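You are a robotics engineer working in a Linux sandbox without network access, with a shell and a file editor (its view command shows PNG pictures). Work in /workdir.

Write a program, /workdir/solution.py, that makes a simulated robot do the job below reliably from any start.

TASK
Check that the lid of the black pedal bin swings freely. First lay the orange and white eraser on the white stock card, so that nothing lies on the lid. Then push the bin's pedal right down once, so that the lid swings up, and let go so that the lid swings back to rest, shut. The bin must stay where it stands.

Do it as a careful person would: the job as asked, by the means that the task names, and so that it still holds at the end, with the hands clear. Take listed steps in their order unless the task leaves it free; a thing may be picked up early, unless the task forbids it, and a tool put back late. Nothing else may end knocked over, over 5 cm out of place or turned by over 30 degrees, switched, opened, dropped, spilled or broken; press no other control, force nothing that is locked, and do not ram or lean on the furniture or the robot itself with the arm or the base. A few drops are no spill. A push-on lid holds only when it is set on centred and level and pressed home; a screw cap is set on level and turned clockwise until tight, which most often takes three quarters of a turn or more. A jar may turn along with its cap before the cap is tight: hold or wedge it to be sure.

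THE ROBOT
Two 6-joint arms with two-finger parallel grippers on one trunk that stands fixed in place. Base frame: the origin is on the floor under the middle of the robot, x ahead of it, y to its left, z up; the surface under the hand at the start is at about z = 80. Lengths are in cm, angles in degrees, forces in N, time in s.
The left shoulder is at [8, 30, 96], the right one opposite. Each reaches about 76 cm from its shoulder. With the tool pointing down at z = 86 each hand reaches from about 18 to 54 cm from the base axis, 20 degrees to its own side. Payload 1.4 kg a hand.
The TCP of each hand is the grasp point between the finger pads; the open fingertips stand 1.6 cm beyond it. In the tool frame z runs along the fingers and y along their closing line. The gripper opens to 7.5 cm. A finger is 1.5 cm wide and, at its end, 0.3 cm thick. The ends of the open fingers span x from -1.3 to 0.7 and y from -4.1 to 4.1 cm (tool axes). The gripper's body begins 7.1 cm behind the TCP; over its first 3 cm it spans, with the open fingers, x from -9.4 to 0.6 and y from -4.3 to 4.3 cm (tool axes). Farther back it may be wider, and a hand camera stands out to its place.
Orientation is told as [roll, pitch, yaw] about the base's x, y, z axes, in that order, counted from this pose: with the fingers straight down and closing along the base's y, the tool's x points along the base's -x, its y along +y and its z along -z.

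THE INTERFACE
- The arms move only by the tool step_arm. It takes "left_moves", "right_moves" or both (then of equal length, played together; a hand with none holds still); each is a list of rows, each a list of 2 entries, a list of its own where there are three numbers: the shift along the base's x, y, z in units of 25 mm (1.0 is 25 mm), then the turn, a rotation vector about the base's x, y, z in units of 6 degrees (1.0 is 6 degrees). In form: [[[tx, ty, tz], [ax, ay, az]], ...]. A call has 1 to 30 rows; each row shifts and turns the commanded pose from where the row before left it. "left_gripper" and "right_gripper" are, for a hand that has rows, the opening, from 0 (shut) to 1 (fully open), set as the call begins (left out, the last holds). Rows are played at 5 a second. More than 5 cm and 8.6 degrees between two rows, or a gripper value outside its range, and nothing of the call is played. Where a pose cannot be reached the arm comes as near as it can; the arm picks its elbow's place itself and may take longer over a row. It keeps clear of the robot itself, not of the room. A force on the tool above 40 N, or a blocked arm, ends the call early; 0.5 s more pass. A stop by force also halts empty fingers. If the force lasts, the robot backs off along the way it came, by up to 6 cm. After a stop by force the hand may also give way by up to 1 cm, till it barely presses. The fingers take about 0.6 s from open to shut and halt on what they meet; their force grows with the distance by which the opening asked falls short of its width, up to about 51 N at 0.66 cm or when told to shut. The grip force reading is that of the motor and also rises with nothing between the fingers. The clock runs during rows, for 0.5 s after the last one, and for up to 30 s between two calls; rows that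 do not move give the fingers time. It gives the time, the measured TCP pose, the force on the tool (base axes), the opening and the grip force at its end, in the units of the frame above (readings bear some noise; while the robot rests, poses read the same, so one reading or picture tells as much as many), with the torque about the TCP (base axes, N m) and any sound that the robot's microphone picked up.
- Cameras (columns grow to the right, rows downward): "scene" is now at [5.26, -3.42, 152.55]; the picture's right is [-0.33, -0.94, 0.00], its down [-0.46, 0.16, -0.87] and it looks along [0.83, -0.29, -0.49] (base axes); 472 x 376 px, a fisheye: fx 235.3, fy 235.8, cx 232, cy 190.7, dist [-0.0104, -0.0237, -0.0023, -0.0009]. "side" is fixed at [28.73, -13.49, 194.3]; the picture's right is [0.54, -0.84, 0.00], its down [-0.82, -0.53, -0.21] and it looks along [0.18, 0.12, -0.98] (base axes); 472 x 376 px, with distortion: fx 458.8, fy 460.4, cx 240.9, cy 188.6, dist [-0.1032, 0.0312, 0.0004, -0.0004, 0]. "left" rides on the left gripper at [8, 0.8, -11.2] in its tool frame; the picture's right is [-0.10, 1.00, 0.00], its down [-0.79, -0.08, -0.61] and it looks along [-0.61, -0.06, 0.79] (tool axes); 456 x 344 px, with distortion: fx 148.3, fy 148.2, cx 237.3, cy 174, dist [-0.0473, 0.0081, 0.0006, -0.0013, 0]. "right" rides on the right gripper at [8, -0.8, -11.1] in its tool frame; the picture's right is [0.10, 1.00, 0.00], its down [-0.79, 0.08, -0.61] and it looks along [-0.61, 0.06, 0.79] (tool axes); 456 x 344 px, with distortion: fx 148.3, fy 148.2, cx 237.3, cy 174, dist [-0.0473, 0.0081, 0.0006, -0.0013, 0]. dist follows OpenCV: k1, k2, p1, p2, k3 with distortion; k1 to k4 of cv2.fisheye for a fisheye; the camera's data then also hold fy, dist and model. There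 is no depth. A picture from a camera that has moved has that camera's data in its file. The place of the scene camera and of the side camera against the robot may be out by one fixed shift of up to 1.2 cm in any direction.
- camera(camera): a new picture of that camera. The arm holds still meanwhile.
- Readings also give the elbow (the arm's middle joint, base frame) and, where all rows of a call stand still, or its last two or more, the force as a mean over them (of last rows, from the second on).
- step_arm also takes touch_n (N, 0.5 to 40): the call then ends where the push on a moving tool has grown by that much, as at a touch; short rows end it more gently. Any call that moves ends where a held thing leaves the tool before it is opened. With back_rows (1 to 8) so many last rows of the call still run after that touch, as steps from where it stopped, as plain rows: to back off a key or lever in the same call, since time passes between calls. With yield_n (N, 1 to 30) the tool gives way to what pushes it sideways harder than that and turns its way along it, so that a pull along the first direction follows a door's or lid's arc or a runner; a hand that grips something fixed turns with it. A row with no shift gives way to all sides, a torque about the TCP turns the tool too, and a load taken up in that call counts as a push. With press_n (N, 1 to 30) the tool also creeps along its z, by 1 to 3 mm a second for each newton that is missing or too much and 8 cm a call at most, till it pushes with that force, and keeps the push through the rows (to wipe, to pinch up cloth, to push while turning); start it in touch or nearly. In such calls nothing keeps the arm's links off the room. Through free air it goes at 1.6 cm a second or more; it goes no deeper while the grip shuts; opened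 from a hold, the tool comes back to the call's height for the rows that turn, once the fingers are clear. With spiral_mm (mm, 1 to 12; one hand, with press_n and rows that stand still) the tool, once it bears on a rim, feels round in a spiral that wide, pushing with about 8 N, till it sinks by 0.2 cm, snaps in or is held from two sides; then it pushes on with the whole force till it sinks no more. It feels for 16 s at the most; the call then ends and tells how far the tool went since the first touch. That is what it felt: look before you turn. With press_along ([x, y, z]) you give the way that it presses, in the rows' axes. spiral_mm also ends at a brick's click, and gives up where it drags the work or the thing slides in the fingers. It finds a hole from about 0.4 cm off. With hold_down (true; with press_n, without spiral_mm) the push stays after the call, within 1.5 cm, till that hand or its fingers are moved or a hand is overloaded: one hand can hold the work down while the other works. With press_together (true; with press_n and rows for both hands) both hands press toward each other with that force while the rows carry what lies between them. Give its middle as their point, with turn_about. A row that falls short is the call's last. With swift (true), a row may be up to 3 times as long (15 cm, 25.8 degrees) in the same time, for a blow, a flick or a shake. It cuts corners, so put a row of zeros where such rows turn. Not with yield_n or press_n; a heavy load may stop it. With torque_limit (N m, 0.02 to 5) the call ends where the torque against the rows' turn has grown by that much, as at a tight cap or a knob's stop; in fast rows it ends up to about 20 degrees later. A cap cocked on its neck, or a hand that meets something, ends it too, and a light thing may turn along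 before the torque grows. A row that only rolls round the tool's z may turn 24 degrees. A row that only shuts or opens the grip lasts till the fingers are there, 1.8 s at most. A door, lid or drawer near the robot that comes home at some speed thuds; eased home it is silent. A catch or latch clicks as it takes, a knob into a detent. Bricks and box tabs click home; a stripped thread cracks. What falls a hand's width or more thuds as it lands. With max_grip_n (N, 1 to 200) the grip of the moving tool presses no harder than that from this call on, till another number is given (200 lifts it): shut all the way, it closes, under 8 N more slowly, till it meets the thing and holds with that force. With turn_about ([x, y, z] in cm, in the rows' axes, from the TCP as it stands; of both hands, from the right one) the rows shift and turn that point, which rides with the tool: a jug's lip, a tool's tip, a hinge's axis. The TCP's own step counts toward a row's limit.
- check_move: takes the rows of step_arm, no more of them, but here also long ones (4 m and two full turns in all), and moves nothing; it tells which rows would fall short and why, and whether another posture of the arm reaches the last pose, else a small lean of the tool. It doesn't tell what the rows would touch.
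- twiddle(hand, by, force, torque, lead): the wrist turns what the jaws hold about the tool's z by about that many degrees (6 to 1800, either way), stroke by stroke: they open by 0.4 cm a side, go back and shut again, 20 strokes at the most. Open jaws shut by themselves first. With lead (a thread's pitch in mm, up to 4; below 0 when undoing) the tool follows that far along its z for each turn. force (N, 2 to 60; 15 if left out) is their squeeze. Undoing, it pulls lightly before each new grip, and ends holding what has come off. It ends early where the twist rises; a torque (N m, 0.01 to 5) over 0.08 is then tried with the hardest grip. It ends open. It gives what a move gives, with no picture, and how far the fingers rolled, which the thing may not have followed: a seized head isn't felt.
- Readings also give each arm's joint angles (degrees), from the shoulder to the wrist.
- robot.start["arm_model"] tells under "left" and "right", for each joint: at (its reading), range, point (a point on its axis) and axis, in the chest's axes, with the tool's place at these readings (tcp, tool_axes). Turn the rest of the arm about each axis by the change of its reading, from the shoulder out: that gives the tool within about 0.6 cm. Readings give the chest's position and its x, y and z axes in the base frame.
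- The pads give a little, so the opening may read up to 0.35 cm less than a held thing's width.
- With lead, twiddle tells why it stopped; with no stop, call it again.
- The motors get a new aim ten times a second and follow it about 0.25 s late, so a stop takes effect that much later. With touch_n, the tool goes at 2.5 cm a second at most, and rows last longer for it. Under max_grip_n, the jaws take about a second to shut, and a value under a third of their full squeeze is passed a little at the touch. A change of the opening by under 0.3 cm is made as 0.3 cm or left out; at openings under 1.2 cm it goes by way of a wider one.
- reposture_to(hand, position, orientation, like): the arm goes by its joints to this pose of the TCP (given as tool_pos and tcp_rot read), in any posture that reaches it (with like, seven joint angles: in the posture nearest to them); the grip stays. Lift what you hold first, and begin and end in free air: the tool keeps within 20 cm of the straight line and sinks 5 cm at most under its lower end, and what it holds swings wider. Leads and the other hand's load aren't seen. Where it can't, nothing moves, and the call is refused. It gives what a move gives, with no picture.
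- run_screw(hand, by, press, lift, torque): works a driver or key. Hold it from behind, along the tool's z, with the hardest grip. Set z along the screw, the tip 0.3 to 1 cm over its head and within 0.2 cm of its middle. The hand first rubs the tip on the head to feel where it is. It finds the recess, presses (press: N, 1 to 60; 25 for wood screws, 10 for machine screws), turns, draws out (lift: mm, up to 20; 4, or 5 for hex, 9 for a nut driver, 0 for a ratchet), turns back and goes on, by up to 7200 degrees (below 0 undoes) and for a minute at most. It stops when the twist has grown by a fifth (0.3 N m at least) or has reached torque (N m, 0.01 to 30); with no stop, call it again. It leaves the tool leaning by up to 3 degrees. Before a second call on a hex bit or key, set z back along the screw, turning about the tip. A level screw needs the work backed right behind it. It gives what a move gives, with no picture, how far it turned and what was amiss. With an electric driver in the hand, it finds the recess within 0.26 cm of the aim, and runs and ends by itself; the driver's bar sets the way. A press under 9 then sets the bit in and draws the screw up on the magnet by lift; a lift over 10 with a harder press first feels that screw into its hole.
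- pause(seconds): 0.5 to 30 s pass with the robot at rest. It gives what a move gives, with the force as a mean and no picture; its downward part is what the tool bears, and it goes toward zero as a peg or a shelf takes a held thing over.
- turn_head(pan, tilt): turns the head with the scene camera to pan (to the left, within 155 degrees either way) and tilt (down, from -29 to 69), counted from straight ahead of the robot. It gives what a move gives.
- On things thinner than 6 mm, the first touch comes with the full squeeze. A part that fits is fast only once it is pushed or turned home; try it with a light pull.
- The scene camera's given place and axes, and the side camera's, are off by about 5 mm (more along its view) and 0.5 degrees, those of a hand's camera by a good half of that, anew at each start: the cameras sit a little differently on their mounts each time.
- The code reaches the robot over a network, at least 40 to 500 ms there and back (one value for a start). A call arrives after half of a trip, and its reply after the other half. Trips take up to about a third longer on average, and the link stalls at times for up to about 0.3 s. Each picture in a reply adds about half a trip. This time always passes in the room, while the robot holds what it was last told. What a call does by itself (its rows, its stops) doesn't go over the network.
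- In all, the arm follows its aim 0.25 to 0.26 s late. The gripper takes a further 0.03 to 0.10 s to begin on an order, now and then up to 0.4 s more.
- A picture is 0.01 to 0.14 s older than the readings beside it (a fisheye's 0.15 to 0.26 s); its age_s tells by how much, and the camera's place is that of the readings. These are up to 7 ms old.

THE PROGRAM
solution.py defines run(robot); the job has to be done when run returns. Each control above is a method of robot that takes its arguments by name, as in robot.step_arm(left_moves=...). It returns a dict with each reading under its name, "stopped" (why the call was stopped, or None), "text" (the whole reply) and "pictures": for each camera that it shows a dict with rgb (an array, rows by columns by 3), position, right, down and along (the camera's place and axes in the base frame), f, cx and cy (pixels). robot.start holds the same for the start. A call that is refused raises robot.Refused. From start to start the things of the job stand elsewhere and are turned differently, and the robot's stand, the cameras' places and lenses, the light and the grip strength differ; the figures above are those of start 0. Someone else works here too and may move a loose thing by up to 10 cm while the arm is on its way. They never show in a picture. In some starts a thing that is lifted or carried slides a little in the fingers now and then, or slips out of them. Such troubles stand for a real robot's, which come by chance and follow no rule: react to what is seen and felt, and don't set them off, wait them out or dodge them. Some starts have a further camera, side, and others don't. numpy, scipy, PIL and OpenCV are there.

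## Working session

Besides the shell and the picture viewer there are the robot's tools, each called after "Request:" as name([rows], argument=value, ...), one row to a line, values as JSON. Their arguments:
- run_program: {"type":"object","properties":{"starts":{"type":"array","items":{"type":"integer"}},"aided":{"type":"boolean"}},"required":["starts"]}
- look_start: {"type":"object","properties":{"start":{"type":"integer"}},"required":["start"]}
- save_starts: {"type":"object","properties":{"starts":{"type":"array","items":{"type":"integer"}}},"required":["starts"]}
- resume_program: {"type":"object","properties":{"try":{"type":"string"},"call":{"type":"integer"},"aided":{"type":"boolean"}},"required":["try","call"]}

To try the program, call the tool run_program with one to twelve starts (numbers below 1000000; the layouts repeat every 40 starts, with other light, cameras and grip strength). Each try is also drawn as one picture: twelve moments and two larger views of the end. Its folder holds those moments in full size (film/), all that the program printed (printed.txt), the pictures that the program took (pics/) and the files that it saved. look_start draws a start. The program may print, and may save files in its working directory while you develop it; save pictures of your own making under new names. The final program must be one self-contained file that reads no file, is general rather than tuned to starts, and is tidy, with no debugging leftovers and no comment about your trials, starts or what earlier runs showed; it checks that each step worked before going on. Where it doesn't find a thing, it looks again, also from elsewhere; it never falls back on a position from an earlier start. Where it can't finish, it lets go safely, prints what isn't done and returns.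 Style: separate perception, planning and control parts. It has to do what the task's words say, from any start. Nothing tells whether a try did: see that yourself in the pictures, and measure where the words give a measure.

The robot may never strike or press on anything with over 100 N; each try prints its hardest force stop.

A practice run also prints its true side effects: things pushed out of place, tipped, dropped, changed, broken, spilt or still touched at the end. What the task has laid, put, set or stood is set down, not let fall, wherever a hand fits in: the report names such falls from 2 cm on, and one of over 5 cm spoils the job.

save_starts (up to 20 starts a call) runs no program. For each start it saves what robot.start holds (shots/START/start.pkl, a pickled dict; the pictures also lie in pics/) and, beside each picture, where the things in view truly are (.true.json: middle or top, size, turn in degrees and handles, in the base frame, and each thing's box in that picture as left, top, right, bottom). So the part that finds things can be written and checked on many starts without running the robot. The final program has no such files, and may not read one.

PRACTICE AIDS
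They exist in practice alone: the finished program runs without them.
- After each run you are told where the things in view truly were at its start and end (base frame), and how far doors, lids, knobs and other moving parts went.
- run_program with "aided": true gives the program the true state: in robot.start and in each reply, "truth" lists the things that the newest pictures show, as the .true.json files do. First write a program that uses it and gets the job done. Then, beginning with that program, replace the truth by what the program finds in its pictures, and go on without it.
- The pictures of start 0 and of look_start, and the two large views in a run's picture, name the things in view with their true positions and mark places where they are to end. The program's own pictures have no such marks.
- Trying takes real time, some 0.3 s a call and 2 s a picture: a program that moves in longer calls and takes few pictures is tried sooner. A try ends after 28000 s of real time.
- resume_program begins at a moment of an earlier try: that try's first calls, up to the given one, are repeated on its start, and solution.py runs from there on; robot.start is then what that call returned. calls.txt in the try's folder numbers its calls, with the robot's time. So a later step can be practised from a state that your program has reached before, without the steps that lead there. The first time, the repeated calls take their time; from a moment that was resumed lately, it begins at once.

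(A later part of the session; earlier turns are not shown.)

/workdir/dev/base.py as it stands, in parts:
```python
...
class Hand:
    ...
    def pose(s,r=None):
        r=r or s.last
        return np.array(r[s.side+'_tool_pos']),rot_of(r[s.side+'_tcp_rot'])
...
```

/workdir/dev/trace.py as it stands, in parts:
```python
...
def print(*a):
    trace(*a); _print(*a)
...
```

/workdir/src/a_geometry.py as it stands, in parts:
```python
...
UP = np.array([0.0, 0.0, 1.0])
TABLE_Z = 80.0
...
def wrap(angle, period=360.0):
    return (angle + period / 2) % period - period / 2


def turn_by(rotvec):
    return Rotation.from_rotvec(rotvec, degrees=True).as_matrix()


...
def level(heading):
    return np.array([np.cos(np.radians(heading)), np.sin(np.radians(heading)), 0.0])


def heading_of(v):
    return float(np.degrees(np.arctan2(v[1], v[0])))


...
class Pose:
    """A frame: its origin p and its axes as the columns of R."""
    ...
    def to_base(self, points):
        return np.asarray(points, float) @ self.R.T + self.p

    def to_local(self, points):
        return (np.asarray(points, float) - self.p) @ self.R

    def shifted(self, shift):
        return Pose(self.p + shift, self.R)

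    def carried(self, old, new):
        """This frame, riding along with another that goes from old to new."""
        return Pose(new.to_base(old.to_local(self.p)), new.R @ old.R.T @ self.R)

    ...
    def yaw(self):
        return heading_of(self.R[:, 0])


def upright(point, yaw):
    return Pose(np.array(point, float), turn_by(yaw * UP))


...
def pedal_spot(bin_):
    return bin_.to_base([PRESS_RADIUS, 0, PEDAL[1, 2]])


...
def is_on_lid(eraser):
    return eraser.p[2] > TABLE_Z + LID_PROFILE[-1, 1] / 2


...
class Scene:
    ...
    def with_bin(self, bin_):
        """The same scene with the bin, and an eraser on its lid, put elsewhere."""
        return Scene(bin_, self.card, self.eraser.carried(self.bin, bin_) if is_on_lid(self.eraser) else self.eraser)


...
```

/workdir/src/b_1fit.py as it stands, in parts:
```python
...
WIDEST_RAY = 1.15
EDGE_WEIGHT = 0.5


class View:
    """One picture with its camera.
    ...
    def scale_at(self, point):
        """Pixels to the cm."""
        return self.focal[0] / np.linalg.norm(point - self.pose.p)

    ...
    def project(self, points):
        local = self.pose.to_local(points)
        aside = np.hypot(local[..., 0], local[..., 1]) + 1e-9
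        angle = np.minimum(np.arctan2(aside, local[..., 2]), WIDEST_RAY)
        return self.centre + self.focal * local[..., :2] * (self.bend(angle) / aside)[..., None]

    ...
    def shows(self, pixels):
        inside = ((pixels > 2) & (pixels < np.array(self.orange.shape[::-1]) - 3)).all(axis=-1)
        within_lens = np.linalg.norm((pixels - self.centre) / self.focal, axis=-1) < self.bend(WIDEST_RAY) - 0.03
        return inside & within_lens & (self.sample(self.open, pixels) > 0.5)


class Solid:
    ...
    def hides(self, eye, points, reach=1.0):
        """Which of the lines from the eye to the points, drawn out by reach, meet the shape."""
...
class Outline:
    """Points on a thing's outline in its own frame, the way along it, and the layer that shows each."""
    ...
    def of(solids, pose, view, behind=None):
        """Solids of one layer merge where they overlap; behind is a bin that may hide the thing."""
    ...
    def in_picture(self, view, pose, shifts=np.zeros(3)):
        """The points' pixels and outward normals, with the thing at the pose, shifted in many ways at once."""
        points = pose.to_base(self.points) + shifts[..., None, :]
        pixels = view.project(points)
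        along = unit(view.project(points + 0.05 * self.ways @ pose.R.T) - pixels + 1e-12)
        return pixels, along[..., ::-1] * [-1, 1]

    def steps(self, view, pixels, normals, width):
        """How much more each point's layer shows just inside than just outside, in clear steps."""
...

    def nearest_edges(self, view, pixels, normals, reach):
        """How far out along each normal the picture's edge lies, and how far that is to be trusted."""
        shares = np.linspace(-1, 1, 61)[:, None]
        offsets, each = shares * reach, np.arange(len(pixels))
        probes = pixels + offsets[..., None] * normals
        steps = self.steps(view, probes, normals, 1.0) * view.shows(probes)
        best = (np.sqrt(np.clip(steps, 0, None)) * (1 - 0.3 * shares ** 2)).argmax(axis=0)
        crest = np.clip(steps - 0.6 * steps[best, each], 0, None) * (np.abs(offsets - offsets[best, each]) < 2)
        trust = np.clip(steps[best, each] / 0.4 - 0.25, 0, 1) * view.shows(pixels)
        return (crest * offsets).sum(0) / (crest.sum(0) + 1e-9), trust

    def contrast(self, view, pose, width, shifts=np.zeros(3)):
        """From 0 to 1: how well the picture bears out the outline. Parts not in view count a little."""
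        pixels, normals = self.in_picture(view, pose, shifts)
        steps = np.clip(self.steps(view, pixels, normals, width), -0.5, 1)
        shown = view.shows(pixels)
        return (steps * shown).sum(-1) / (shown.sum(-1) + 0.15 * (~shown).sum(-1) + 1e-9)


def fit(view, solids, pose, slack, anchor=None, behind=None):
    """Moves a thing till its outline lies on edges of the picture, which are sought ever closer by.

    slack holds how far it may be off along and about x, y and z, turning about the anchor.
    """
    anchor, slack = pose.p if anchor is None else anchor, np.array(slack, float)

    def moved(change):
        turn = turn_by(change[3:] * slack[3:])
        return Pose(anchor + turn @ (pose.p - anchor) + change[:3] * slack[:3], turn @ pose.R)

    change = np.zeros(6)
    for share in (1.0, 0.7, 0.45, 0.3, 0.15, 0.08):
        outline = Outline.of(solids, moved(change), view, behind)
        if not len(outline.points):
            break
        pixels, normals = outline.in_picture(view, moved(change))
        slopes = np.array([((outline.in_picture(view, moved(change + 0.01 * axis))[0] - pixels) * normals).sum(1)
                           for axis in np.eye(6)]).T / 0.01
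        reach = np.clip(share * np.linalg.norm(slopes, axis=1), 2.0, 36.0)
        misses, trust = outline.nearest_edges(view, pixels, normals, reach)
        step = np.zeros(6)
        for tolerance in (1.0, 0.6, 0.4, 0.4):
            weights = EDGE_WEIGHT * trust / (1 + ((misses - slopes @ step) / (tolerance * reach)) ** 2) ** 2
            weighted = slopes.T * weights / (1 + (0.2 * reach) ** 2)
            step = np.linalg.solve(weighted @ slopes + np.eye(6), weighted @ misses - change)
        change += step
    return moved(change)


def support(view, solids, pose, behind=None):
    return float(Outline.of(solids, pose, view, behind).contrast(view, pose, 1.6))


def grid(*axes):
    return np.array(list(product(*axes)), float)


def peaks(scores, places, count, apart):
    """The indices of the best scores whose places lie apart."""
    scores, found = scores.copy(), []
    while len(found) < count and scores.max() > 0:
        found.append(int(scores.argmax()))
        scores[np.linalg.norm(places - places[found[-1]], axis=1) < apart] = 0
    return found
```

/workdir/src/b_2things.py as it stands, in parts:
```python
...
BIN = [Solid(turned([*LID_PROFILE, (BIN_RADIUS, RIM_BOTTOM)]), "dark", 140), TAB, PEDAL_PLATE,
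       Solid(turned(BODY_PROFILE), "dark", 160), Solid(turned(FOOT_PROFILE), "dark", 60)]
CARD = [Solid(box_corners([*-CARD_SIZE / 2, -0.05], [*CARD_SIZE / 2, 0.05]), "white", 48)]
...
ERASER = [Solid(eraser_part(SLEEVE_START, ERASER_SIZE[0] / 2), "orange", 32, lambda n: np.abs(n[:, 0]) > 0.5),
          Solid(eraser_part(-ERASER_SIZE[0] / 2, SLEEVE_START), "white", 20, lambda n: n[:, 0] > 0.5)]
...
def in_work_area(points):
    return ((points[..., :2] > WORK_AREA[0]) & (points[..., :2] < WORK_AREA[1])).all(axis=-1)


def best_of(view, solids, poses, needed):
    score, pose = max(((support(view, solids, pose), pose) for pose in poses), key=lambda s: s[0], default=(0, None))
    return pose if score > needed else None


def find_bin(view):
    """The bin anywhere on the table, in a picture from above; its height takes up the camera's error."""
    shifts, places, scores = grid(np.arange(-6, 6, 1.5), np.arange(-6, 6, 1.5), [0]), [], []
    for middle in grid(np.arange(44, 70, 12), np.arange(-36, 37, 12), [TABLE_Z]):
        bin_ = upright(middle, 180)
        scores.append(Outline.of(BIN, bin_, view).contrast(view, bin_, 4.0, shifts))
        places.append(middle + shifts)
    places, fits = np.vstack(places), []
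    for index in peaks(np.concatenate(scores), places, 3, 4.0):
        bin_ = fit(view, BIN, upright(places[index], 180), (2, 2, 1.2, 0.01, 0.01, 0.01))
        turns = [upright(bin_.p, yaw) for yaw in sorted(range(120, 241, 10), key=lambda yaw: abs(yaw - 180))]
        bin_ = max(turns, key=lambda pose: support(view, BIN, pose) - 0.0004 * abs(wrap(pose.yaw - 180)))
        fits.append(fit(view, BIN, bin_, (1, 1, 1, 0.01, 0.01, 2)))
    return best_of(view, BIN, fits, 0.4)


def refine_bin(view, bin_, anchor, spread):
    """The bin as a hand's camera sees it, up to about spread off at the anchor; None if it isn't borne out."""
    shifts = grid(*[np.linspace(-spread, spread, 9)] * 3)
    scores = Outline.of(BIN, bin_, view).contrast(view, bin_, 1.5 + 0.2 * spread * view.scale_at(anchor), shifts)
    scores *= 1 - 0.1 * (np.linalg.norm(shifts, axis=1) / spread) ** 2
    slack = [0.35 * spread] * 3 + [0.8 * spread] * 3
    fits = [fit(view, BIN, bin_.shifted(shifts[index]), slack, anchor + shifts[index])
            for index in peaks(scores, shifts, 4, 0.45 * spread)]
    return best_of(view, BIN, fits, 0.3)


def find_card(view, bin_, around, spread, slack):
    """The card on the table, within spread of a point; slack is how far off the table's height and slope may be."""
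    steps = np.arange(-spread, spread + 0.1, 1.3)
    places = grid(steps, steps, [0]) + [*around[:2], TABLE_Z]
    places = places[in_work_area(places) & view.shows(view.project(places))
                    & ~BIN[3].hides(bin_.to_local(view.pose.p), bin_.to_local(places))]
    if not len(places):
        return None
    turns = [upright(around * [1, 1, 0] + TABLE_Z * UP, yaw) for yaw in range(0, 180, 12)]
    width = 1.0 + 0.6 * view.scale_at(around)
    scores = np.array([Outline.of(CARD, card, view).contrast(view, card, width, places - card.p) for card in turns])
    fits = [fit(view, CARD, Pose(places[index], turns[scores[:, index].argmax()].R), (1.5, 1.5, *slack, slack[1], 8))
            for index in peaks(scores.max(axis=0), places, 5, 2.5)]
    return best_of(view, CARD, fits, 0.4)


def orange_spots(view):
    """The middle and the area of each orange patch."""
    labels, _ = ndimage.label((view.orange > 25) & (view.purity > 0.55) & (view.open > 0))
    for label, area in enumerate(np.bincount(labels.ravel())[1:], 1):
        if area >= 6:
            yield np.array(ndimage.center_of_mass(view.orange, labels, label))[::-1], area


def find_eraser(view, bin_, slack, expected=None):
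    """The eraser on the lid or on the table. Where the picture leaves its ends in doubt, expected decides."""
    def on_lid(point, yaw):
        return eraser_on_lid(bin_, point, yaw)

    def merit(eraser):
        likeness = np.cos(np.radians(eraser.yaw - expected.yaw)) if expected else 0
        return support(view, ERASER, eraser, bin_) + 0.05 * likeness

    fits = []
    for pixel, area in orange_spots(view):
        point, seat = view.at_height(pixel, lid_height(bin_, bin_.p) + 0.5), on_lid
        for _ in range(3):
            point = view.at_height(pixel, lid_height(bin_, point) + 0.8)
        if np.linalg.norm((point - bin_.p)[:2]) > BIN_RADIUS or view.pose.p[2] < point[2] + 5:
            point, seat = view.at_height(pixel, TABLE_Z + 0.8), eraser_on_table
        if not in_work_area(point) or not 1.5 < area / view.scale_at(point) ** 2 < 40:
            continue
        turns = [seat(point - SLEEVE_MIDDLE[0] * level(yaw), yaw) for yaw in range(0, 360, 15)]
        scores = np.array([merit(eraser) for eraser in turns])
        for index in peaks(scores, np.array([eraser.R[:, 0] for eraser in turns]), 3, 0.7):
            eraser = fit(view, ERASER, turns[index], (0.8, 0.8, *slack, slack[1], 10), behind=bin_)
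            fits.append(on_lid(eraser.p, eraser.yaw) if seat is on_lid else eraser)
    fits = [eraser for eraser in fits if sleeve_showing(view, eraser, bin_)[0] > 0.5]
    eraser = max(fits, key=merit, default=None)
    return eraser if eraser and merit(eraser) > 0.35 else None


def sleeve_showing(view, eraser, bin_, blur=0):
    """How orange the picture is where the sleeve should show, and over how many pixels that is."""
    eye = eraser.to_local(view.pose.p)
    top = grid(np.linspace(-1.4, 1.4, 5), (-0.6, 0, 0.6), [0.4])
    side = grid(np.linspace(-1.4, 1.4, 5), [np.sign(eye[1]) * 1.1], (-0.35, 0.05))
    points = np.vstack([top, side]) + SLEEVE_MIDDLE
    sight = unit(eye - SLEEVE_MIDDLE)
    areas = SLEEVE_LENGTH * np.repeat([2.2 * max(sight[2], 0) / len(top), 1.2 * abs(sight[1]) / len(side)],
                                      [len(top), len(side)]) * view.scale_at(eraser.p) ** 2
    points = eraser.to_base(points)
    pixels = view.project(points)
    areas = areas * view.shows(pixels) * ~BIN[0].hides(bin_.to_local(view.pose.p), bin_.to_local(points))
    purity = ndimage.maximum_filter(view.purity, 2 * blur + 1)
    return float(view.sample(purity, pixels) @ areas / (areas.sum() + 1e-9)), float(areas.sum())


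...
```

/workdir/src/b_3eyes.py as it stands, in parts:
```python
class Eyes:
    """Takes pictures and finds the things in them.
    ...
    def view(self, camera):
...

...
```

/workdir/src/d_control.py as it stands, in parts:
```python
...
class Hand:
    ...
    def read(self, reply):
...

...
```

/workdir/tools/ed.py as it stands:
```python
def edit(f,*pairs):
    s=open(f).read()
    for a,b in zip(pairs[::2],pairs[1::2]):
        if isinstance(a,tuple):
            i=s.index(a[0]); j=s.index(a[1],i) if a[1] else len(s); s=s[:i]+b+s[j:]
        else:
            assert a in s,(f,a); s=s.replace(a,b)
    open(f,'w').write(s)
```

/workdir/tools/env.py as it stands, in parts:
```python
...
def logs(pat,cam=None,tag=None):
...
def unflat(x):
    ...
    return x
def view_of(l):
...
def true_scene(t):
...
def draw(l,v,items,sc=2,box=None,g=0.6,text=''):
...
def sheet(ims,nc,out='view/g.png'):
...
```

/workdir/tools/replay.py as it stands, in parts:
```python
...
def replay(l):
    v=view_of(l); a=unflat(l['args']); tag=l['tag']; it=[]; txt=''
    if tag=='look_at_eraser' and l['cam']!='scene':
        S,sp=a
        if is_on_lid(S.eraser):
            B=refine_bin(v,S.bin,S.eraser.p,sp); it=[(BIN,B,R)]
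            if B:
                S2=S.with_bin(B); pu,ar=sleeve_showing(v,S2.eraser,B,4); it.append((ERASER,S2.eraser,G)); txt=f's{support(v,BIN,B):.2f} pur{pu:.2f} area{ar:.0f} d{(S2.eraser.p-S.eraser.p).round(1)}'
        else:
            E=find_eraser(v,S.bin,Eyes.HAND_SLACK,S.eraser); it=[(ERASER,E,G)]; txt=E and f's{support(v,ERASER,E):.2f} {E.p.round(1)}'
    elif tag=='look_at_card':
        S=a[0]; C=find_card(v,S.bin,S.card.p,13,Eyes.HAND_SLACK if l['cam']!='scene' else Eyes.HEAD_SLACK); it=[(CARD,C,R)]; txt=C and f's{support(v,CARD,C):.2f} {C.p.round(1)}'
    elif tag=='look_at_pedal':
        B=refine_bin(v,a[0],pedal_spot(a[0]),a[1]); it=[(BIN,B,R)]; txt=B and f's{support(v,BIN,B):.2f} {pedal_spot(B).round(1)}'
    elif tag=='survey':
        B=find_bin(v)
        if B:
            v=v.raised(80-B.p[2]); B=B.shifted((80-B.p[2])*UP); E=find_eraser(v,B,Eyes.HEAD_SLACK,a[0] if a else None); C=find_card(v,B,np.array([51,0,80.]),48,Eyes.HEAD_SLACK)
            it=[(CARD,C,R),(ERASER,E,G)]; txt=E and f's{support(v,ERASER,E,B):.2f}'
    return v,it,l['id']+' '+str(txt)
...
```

View /workdir/view/g.png

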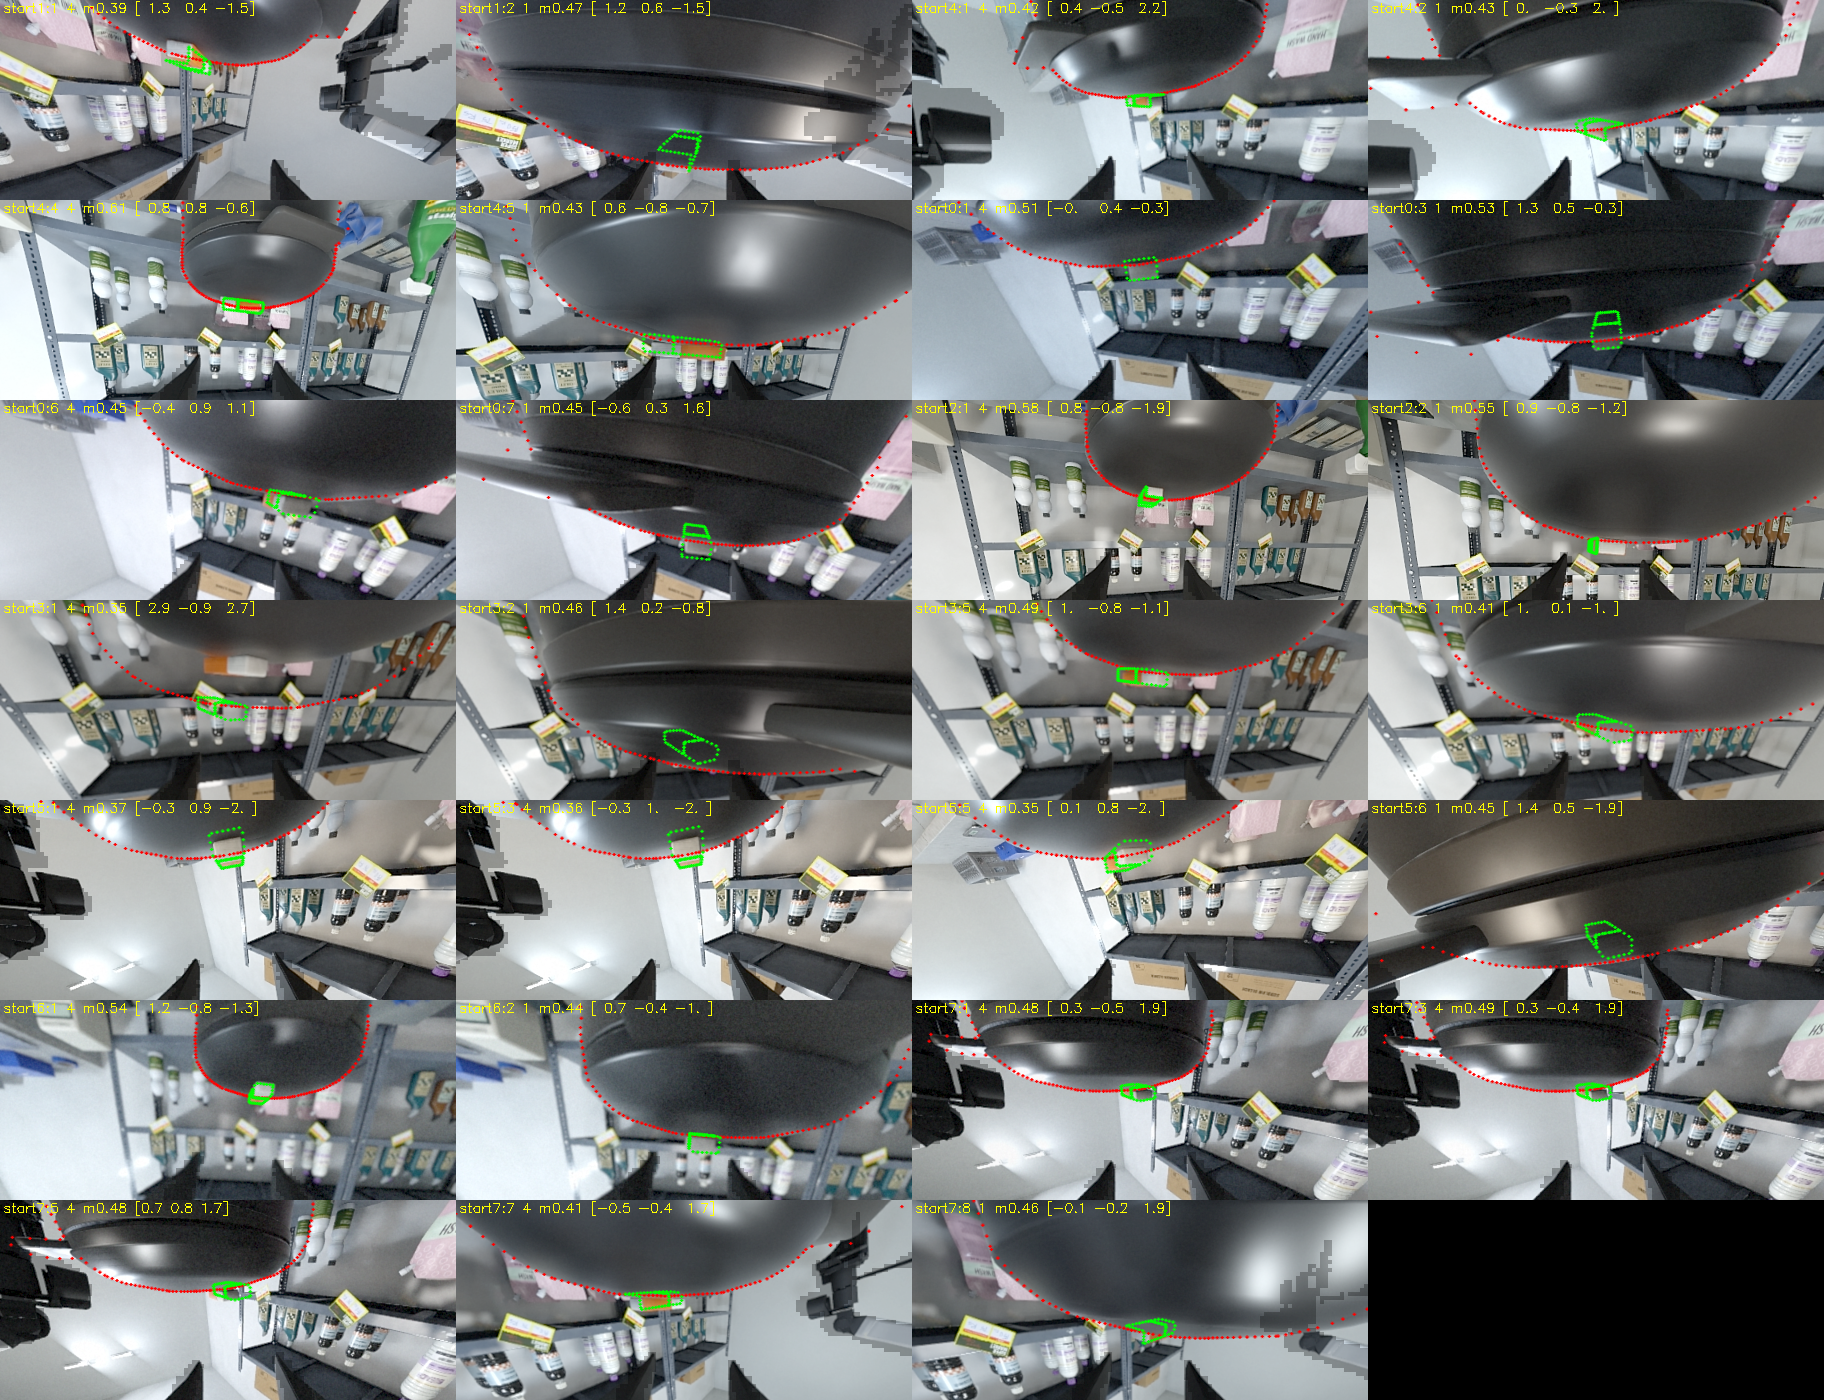

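```bash
cd /workdir; cp -r src /tmp/src_v1; python3 - <<'E'
exec(open('tools/ed.py').read())
edit('src/b_1fit.py',
"EDGE_WEIGHT = 0.5\n","EDGE_WEIGHT = 0.5\nSEARCH_REACH = 50\nSEARCH_DRAWS = 4000\n",
("    def nearest_edges(","    def contrast("),'''    def edges(self, view, pixels, normals, offsets):
        """How strong an edge along the outline lies at each offset from each point.

        The glossy bin may be lighter than what is behind it, and its gleams have soft borders:
        for it, sharpness counts more than the step's sign.
        """
        probes = pixels + offsets[..., None] * normals
        strength = self.steps(view, probes, normals, 1.0)
        if (self.layers == "dark").all():
            along = 2 * normals[..., ::-1] * [1, -1]
            fine = (strength + sum(self.steps(view, probes + s * along, normals, 1.0) for s in (-1, 1))) / 3
            sharp = np.abs(fine) - 0.3 * np.abs(self.steps(view, probes, normals, 4.0)) - 0.02
            strength = sharp * np.where(fine > 0, 4.0, 2.0)
        return np.clip(strength, 0, None) * view.shows(probes)

    def nearest_edges(self, view, pixels, normals, reach):
        """How far out along each normal the picture's edge lies, and how far that is to be trusted."""
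        shares = np.linspace(-1, 1, 61)[:, None]
        offsets, each = shares * reach, np.arange(len(pixels))
        strength = self.edges(view, pixels, normals, offsets)
        best = (np.sqrt(np.minimum(strength, 1.5)) * (1 - 0.4 * shares ** 2)).argmax(axis=0)
        crest = np.clip(strength - 0.6 * strength[best, each], 0, None) * (np.abs(offsets - offsets[best, each]) < 2)
        trust = np.clip(strength[best, each] / 0.4 - 0.25, 0, 1) * view.shows(pixels)
        return (crest * offsets).sum(0) / (crest.sum(0) + 1e-9), trust

    def likelihood(self, view, pixels, normals, reach):
        """For each whole offset up to reach, how like the thing's border it is: an edge, plain on its inside."""
        strength = self.edges(view, pixels, normals, np.arange(-reach - 12, reach + 1.0)[:, None])
        edge = strength / (strength + 0.3)
        inside = sum(edge[first:first + 2 * reach + 1] for first in range(8)) / 8
        return (ndimage.maximum_filter1d(edge, 3, axis=0)[12:] + edge[12:]) / 2 - 0.6 * inside

''',
("def fit(view","def support("),'''class Fit:
    """Moves a thing till its outline lies on edges of the picture.

    slack holds how far it may be off along and about the anchor's axes; a change counts in these units.
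    """

    def __init__(self, view, solids, pose, slack, anchor=None, behind=None):
        self.view, self.solids, self.pose, self.behind = view, solids, pose, behind
        self.slack, self.anchor = np.array(slack, float), anchor or upright(pose.p, 0)

    def moved(self, change):
        shift, turn = (change * self.slack).reshape(2, 3)
        return self.pose.carried(self.anchor, Pose(self.anchor.to_base(shift), self.anchor.R @ turn_by(turn)))

    def linearised(self, change):
        """The outline, its pixels and normals, and how far each part of a change takes them along these."""
        outline = Outline.of(self.solids, self.moved(change), self.view, self.behind)
        pixels, normals = outline.in_picture(self.view, self.moved(change))
        nudged = np.array([outline.in_picture(self.view, self.moved(change + 0.01 * axis))[0] for axis in np.eye(6)])
        return outline, pixels, normals, ((nudged - pixels) * normals).sum(2).T / 0.01

    def settled(self, change, shares):
        """Follows the nearest edges, which are sought ever closer by."""
        for share in shares:
            outline, pixels, normals, slopes = self.linearised(change)
            reach = np.clip(share * np.linalg.norm(slopes, axis=1), 2.0, 36.0)
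            misses, trust = outline.nearest_edges(self.view, pixels, normals, reach)
            step = np.zeros(6)
            for tolerance in (1.0, 0.6, 0.4, 0.4):
                weights = EDGE_WEIGHT * trust / (1 + ((misses - slopes @ step) / (tolerance * reach)) ** 2) ** 2
                weighted = slopes.T * weights / (1 + (0.2 * reach) ** 2)
                step = np.linalg.solve(weighted @ slopes + np.eye(6), weighted @ misses - change)
            change = change + step
        return change

    def near(self):
        return self.moved(self.settled(np.zeros(6), (1.0, 0.7, 0.45, 0.3, 0.15, 0.08)))

    def merits(self, likelihoods, shown, changes):
        return likelihoods @ shown / (shown.sum() + 0.3 * (~shown).sum() + 1e-9) - 0.006 * (changes ** 2).sum(-1)

    def merit(self, change):
        outline, pixels, normals, _ = self.linearised(change)
        return self.merits(outline.likelihood(self.view, pixels, normals, 0)[0], self.view.shows(pixels), change)

    def guesses(self, count):
        """Changes that each lay four points on edges drawn by lot; the best of them that differ."""
        outline, pixels, normals, slopes = self.linearised(np.zeros(6))
        table, shown = outline.likelihood(self.view, pixels, normals, SEARCH_REACH), self.view.shows(pixels)
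        offsets = np.arange(-SEARCH_REACH, SEARCH_REACH + 1.0)
        odds = np.clip(table, 0, None) ** 2 * (table >= ndimage.maximum_filter1d(table, 5, axis=0)) * shown
        odds *= np.exp(-0.5 * (offsets[:, None] / (1.5 * np.linalg.norm(slopes, axis=1) + 1)) ** 2)
        if not odds.any():
            return []
        lots = np.random.default_rng(0).choice(odds.size, (SEARCH_DRAWS, 4), p=odds.ravel() / odds.sum())
        rows, points = np.unravel_index(lots, odds.shape)
        drawn = slopes[points].transpose(0, 2, 1)
        changes = (drawn @ np.linalg.solve(slopes[points] @ drawn + 2 * np.eye(4), offsets[rows, None]))[..., 0]
        moves = changes @ slopes.T
        rows = np.clip(np.rint(moves).astype(int) + SEARCH_REACH, 0, 2 * SEARCH_REACH)
        scores = self.merits(ndimage.gaussian_filter1d(table, 1, axis=0)[rows, np.arange(len(pixels))], shown, changes)
        return changes[peaks(scores + 1, moves[:, shown] / np.sqrt(shown.sum()), count, 3.0)]

    def anywhere(self):
        """The best of many fits within the slack, and its merit."""
        changes = [self.settled(guess, (0.4, 0.25, 0.15, 0.08, 0.08)) for guess in [np.zeros(6), *self.guesses(8)]]
        change = max(changes, key=self.merit)
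        return self.moved(change), self.merit(change)


''')
edit('src/b_2things.py',
"bin_ = fit(view, BIN, upright(places[index], 180), (2, 2, 1.2, 0.01, 0.01, 0.01))","bin_ = Fit(view, BIN, upright(places[index], 180), (2, 2, 1.2, 0.01, 0.01, 0.01)).near()",
"fits.append(fit(view, BIN, bin_, (1, 1, 1, 0.01, 0.01, 2)))","fits.append(Fit(view, BIN, bin_, (1, 1, 1, 0.01, 0.01, 2)).near())",
("def refine_bin(","def find_card("),'''def refine_bin(view, bin_, spot, slack):
    """The bin as a hand's camera sees it, or None; slack holds at the spot, along the line of sight first."""
    bin_, merit = Fit(view, BIN, bin_, slack, upright(spot, heading_of(spot - view.pose.p))).anywhere()
    return bin_ if merit > 0.15 else None


''',
("    fits = [fit(view, CARD","def orange_spots"),'''    starts = [Pose(places[index], turns[scores[:, index].argmax()].R)
              for index in peaks(scores.max(axis=0), places, 4, 2.5)]
    fits = [Fit(view, CARD, card, (1.5, 1.5, *slack, slack[1], 8)).anywhere()[0] for card in starts]
    return best_of(view, CARD, fits, 0.45)


''',
"eraser = fit(view, ERASER, turns[index], (0.8, 0.8, *slack, slack[1], 10), behind=bin_)","eraser = Fit(view, ERASER, turns[index], (0.8, 0.8, *slack, slack[1], 10), behind=bin_).near()",
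)
E
python3 tools/q2.py scene;python3 tools/q2.py side
cat > tools/x2.py <<'E'
exec(open('tools/env.py').read())
from multiprocessing import Pool
L=[l for l in logs('0[01][09]*',('left','right'))]
def one(k):
    l=L[k]; v=view_of(l); a=unflat(l['args']); t0=time.time(); Tr=true_scene(l['truth']); id=l['id'][4:]
    if l['tag']=='look_at_eraser' and is_on_lid(a[0].eraser):
        S,sp=a; B,m=Fit(v,BIN,S.bin,[1.5]*3+[3]*3 if sp>2 else [0.8]*3+[2]*3,upright(S.eraser.p,0)).anywhere()
        return f"E {id} {sp:.0f} m{m:.2f} {(S.with_bin(B).eraser.p-Tr.eraser.p).round(1)}"
    if l['tag']=='look_at_pedal':
        B,m=Fit(v,BIN,a[0],[1.5]*3+[3]*3 if a[1]>2 else [0.8]*3+[2]*3,upright(pedal_spot(a[0]),0)).anywhere()
        return f"P {id} m{m:.2f} {(pedal_spot(B)-pedal_spot(Tr.bin)).round(1)}"
    if l['tag']=='look_at_card' and int(id.split(':')[1])<12:
        C=find_card(v,a[0].bin,a[0].card.p,13,Eyes.HAND_SLACK)
        return f"C {id} s{support(v,CARD,C):.2f} {(C.p-Tr.card.p).round(1)}" if C else f'C {id} none'
with Pool(2) as p: R=sorted(filter(None,p.map(one,range(len(L)),1)))
for i in range(0,len(R),3): print(''.join(r.ljust(44) for r in R[i:i+3]))
E
python3 tools/x2.py
```

```text
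 8 sc B[1.7 0.2] dz 3.2 y -0 s0.87 lid 0 C[-0.3  0.6] y  0 s1.00 E[ 0.7 -0.4] y  -0 s0.91 o0.82
bx by dz sb cx cy ex ey eyaw se pur lid
[ 0.59  0.08  1.15  0.89 -0.21  0.17  0.12 -0.1   0.28  0.92  0.86  0.8 ]
[0.63 0.51 0.65 0.05 0.19 0.16 0.2  0.16 2.25 0.06 0.07 1.33]
[-0.6  -1.2  -0.02  0.75 -0.63 -0.16 -0.22 -0.43 -5.91  0.82  0.67  0.  ]
[1.87 1.28 3.18 0.98 0.33 0.56 0.72 0.16 7.3  1.   1.   3.  ]
bx by dz sb cx cy ex ey eyaw se pur lid
[ 0.19  0.01  0.87  0.8  -0.13  0.03 -0.18 -0.02 -0.06  0.95  0.96  1.4 ]
[0.39 0.36 0.42 0.06 0.11 0.13 0.09 0.09 0.58 0.06 0.08 2.15]
[-0.45 -0.52 -0.21  0.65 -0.39 -0.25 -0.34 -0.23 -1.84  0.75  0.65  0.  ]
[1.11 0.85 1.72 0.91 0.08 0.27 0.05 0.18 1.18 1.   1.05 9.  ]
C start0:10 s1.00 [-0.   1.7  1.9]          C start0:11 s1.00 [-0.   1.7  1.8]          C start0:9 s1.00 [0.2 1.4 1.8]              
C start1:4 s0.99 [ 1.1 -1.2 -0.9]           C start2:3 s0.96 [ 0.7 -1.6 -0.7]           C start3:10 s1.00 [ 0.6 -0.5 -0.3]          
C start3:11 s1.00 [ 0.6 -0.5 -0.2]          C start3:7 s1.00 [ 0.4 -0.2 -0.3]           C start3:8 s1.00 [ 0.5 -0.3 -0.3]           
C start3:9 s1.00 [ 0.6 -0.5 -0.3]           C start4:10 s0.95 [ 0.6 -0.1  0.9]          C start4:11 s0.91 [ 0.6 -0.1  0.7]          
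C start4:9 s0.60 [-4.3  0.7  0.6]           C start5:8 s0.94 [-0.1  0.2 -1. ]           C start6:4 s0.92 [-0.2 -0.9 -0.3]           
E start0:1 4 m0.44 [ 0.   0.3 -0.3]         E start0:3 1 m0.46 [ 1.3  0.4 -0.4]         E start0:6 4 m0.40 [-0.4  0.9  1.1]         
E start0:7 1 m0.33 [0.3 0.5 1.7]            E start1:1 4 m0.35 [ 1.   0.  -1.5]         E start1:2 1 m0.33 [ 1.2  0.1 -1.8]         
E start2:1 4 m0.48 [ 0.8 -0.8 -1.9]         E start2:2 1 m0.45 [ 1.  -0.8 -1.2]         E start3:1 4 m0.29 [ 1.1 -0.3 -0.9]         
E start3:2 1 m0.40 [ 1.1  0.4 -0.8]         E start3:5 4 m0.41 [ 0.9 -0.9 -1.1]         E start3:6 1 m0.35 [ 1.   0.1 -1. ]         
E start4:1 4 m0.36 [ 0.2 -0.5  2.2]         E start4:2 1 m0.40 [ 0.  -0.3  2.1]         E start4:4 4 m0.52 [ 0.7  0.7 -0.6]         
E start4:5 1 m0.34 [ 0.6 -0.5 -0.5]         E start5:1 4 m0.33 [-0.3  1.1 -2. ]         E start5:3 4 m0.35 [-0.3  0.8 -2. ]         
E start5:5 4 m0.32 [ 0.2  0.4 -2. ]         E start5:6 1 m0.40 [ 2.   0.8 -1.5]         E start6:1 4 m0.47 [ 1.3 -0.8 -1.3]         
E start6:2 1 m0.35 [ 1.1 -0.8 -0.9]         E start7:1 4 m0.42 [-0.2 -0.2  2. ]         E start7:3 4 m0.40 [0.2 1.  1.7]            
E start7:5 4 m0.42 [-0.2 -0.2  1.9]         E start7:7 4 m0.36 [-0.4 -0.4  1.6]         E start7:8 1 m0.40 [-0.6 -0.7  1.7]         
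P start1:6 m0.45 [-0.8 -0.7  1.4]           P start1:7 m0.39 [-0.6 -0.5  1.3]           P start2:5 m0.40 [-0.4 -1.4  1.7]           
P start2:6 m0.40 [-0.2 -1.2  2.1]           P start4:13 m0.46 [-0.3 -1.4  1.9]          P start4:15 m0.48 [-0.3 -1.4  1.8]          
P start4:16 m0.43 [-0.1 -1.1  1.6]          P start5:14 m0.44 [0.7 2.6 0.4]             P start5:15 m0.48 [0.4 2.3 0.2]             
P start6:6 m0.50 [-0.8  0.4  1.6]           P start6:7 m0.48 [-0.7  0.5  1.4]           
```

```bash
cd /workdir; python3 - <<'E'
exec(open('/workdir/tools/env.py').read())
L=list(logs('009_start4')); l=L[9]; v=view_of(l); S=unflat(l['args'])[0]
C=find_card(v,S.bin,S.card.p,13,Eyes.HAND_SLACK); C2,m=Fit(v,CARD,upright([57,18,80.7],171),(1.5,1.5,1,2.5,2.5,8)).anywhere()
print(C.p,C2.p,m,support(v,CARD,C2),v.shows(v.project(C2.p[None])),v.scale_at(S.card.p))
around=S.card.p;steps=np.arange(-13,13.1,1.3);places=grid(steps,steps,[0])+[*around[:2],80]
turns=[upright(around,y) for y in range(0,180,12)]; w=1+0.6*v.scale_at(around)
sc=np.array([Outline.of(CARD,c,v).contrast(v,c,w,places-c.p) for c in turns])
for i in peaks(sc.max(0),places,8,2.5): print(places[i],sc[:,i].argmax()*12,sc[:,i].max().round(2),v.shows(v.project(places[i][None])))
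sheet([draw(l,v,[(CARD,C,(0,0,255)),(CARD,C2,(0,255,0))],1.3,(0,0,456,250))],1)
E
```

```text
[53.09 19.59 80.59] [57.96 18.78 80.78] 0.7117727225269723 0.8226763627630942 [ True] 7.971823622998285
[55.17 24.56 80.  ] 168 0.63 [ True]
[66.87  8.96 80.  ] 72 0.56 [ True]
[51.27 19.36 80.  ] 0 0.56 [ True]
[53.87 21.96 80.  ] 72 0.56 [ True]
[53.87 19.36 80.  ] 168 0.55 [ True]
[57.77 18.06 80.  ] 168 0.54 [ True]
[59.07 23.26 80.  ] 168 0.54 [ True]
[69.47  8.96 80.  ] 84 0.52 [ True]
```

View /workdir/view/g.png

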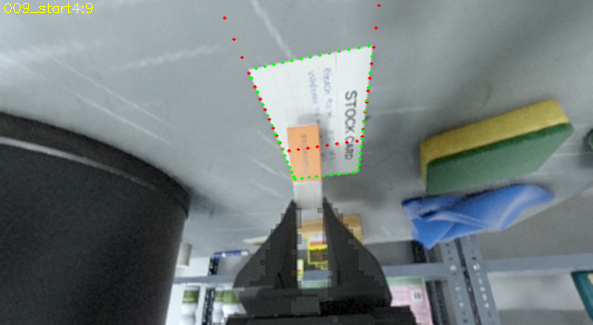

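```bash
cd /workdir; python3 - <<'E'
exec(open('tools/ed.py').read())
edit('src/b_2things.py',
("def find_card(","def orange_spots"),'''def find_card(view, bin_, around, spread, slack):
    """The card on the table, within spread of a pose; slack is how far off the table's height and slope may be."""
    steps = np.arange(-spread, spread + 0.1, 1.3)
    places = grid(steps, steps, [0]) + [*around.p[:2], TABLE_Z]
    places = places[in_work_area(places) & view.shows(view.project(places))
                    & ~BIN[3].hides(bin_.to_local(view.pose.p), bin_.to_local(places))]
    if not len(places):
        return None
    turns = [upright([*around.p[:2], TABLE_Z], yaw) for yaw in range(0, 180, 12)]
    width = 1.0 + (0.6 + 0.6 * slack[0]) * view.scale_at(around.p)
    scores = np.array([Outline.of(CARD, card, view).contrast(view, card, width, places - card.p) for card in turns])
    starts = [Pose(places[index], turns[scores[:, index].argmax()].R)
              for index in peaks(scores.max(axis=0), places, 6, 2.5)]
    fits = [Fit(view, CARD, card, (1.5, 1.5, *slack, slack[1], 8)).anywhere()[0] for card in [around, *starts]]
    return best_of(view, CARD, fits, 0.45)


''',
"def sleeve_showing(",'''def find_held_eraser(view, pads, yaw):
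    """How far the eraser has turned nose down between the pads, and how far ahead of them its middle is.

    pads is a frame between them in which the eraser lay level at that yaw. None if the picture doesn't tell.
    """
    shifts, options = grid(np.arange(-1.5, 3.7, 0.3), [0], (-0.4, 0, 0.4)), []
    for droop in range(-12, 97, 6):
        axes = pads.R @ turn_by([0, droop, 0])
        eraser = Pose(pads.p, axes @ turn_by(yaw * UP))
        outline = Outline.of(ERASER, eraser.shifted(axes[:, 0]), view)
        scores = outline.contrast(view, eraser, 3.0, shifts @ axes.T) - 0.0005 * abs(droop)
        options.append((scores.max(), eraser.shifted(axes @ shifts[scores.argmax()])))
    options.sort(key=lambda option: -option[0])
    fits = [Fit(view, ERASER, eraser, (0.4, 0.3, 0.25, 0.5, 6, 0.5), eraser).near() for _, eraser in options[:4]]
    eraser = best_of(view, ERASER, fits, 0.45)
    if eraser is None:
        return None
    nose = eraser.R @ level(yaw)
    ahead, _, up = nose @ pads.R
    return float(np.degrees(np.arctan2(-up, ahead))), float((eraser.p - pads.p) @ nose)


def sleeve_showing(''')
E
sed -i 's/np.array(\[51,0,80.\]),48/upright([51,0,80.],0),48/' tools/q2.py tools/replay.py; sed -i 's/a\[0\].card.p,13/a[0].card,13/' tools/x2.py; sed -i 's/S.card.p,13/S.card,13/' tools/replay.py
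cat > tools/x3.py <<'E'
exec(open('tools/env.py').read())
from multiprocessing import Pool
L=[l for l in logs('0[01][09]*',('left','right'),('look_at_card',)) if int(l['id'].split(':')[1])<13]
def one(k):
    l=L[k]; v=view_of(l); a=unflat(l['args']); Tr=true_scene(l['truth']); id=l['id'][4:]; e=l['truth']['eraser']
    C=find_card(v,a[0].bin,a[0].card,13,Eyes.HAND_SLACK)
    p,R,gap,_=l['hands'][l['cam']]; tool=Pose(p,R); h=heading_of(np.cross(R[:,1],UP))
    pads=upright(tool.to_base([0,0,0.6]),h); yaw=0 if abs(wrap(e['yaw']+180-h))<90 else 180
    v.open[:]=1; t0=time.time(); r=find_held_eraser(v,pads,yaw); E=None
    if r: ax=pads.R@turn_by([0,r[0],0]); E=Pose(pads.p+r[1]*ax[:,0],ax@turn_by(yaw*UP))
    txt=f"{id} {np.round(r,1) if r else None} true t{e['tilt']}"
    print(txt,f"s{support(v,ERASER,E):.2f}" if r else '',f"| C s{support(v,CARD,C):.2f} {(C.p-Tr.card.p).round(1)}",gap,round(time.time()-t0,1))
    return draw(l,v,[(ERASER,E,(0,255,0))],1.5,(160,40,320,200),text=txt)
with Pool(2) as p: sheet(p.map(one,range(len(L)),1)[:14],7)
E
python3 tools/x3.py | sort
```

```text
start0:10 [38.1  0.9] true t43 s0.01 | C s1.00 [-0.1  1.7  1.9] 2.16 0.1
start0:11 [41.1  1.3] true t45 s0.15 | C s1.00 [-0.1  1.7  1.9] 2.16 0.1
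start0:12 [40.7  1.2] true t45 s0.09 | C s1.00 [0.1 1.5 1.9] 2.16 0.1
start0:9 [37.3  0.9] true t43 s0.12 | C s1.00 [0.1 1.3 1.8] 2.11 0.1
start1:4 [32.6 -1. ] true t32 s0.17 | C s0.99 [ 1.2 -1.  -1.1] 2.15 0.1
start2:3 None true t18  | C s0.96 [ 0.7 -1.6 -0.8] 2.09 0.1
start3:10 [44.4  3.3] true t42 s0.70 | C s1.00 [ 0.6 -0.5 -0.3] 2.13 0.1
start3:11 [43.7  3.8] true t43 s0.75 | C s1.00 [ 0.6 -0.5 -0.2] 2.13 0.1
start3:12 [42.8  3.8] true t42 s0.63 | C s1.00 [ 0.6 -0.5 -0.2] 2.13 0.1
start3:7 [36.8  3.3] true t36 s0.47 | C s1.00 [ 0.4 -0.2 -0.3] 2.1 0.1
start3:8 [42.3  3.8] true t43 s0.72 | C s1.00 [ 0.5 -0.4 -0.2] 2.13 0.1
start3:9 [42.6  3.8] true t42 s0.62 | C s1.00 [ 0.6 -0.5 -0.2] 2.13 0.1
start4:10 [-2.5  3.7] true t50 s0.23 | C s0.95 [ 0.6 -0.1  0.9] 2.08 0.1
start4:11 [-2.2  2.7] true t51 s0.06 | C s0.91 [ 0.6 -0.1  0.7] 2.08 0.1
start4:9 [-2.6  3.5] true t51 s0.42 | C s0.84 [ 0.6 -0.1  0.8] 2.08 0.1
start5:12 [ 8.2 -0.4] true t6 s0.06 | C s0.99 [ 0.   0.4 -0.7] 2.12 0.1
start5:8 [62.   0.1] true t38 s0.19 | C s0.94 [-0.1  0.2 -1.1] 2.12 0.1
start6:4 [14.7  0.9] true t23 s0.88 | C s0.92 [-0.2 -0.7 -0.4] 2.13 0.1
```

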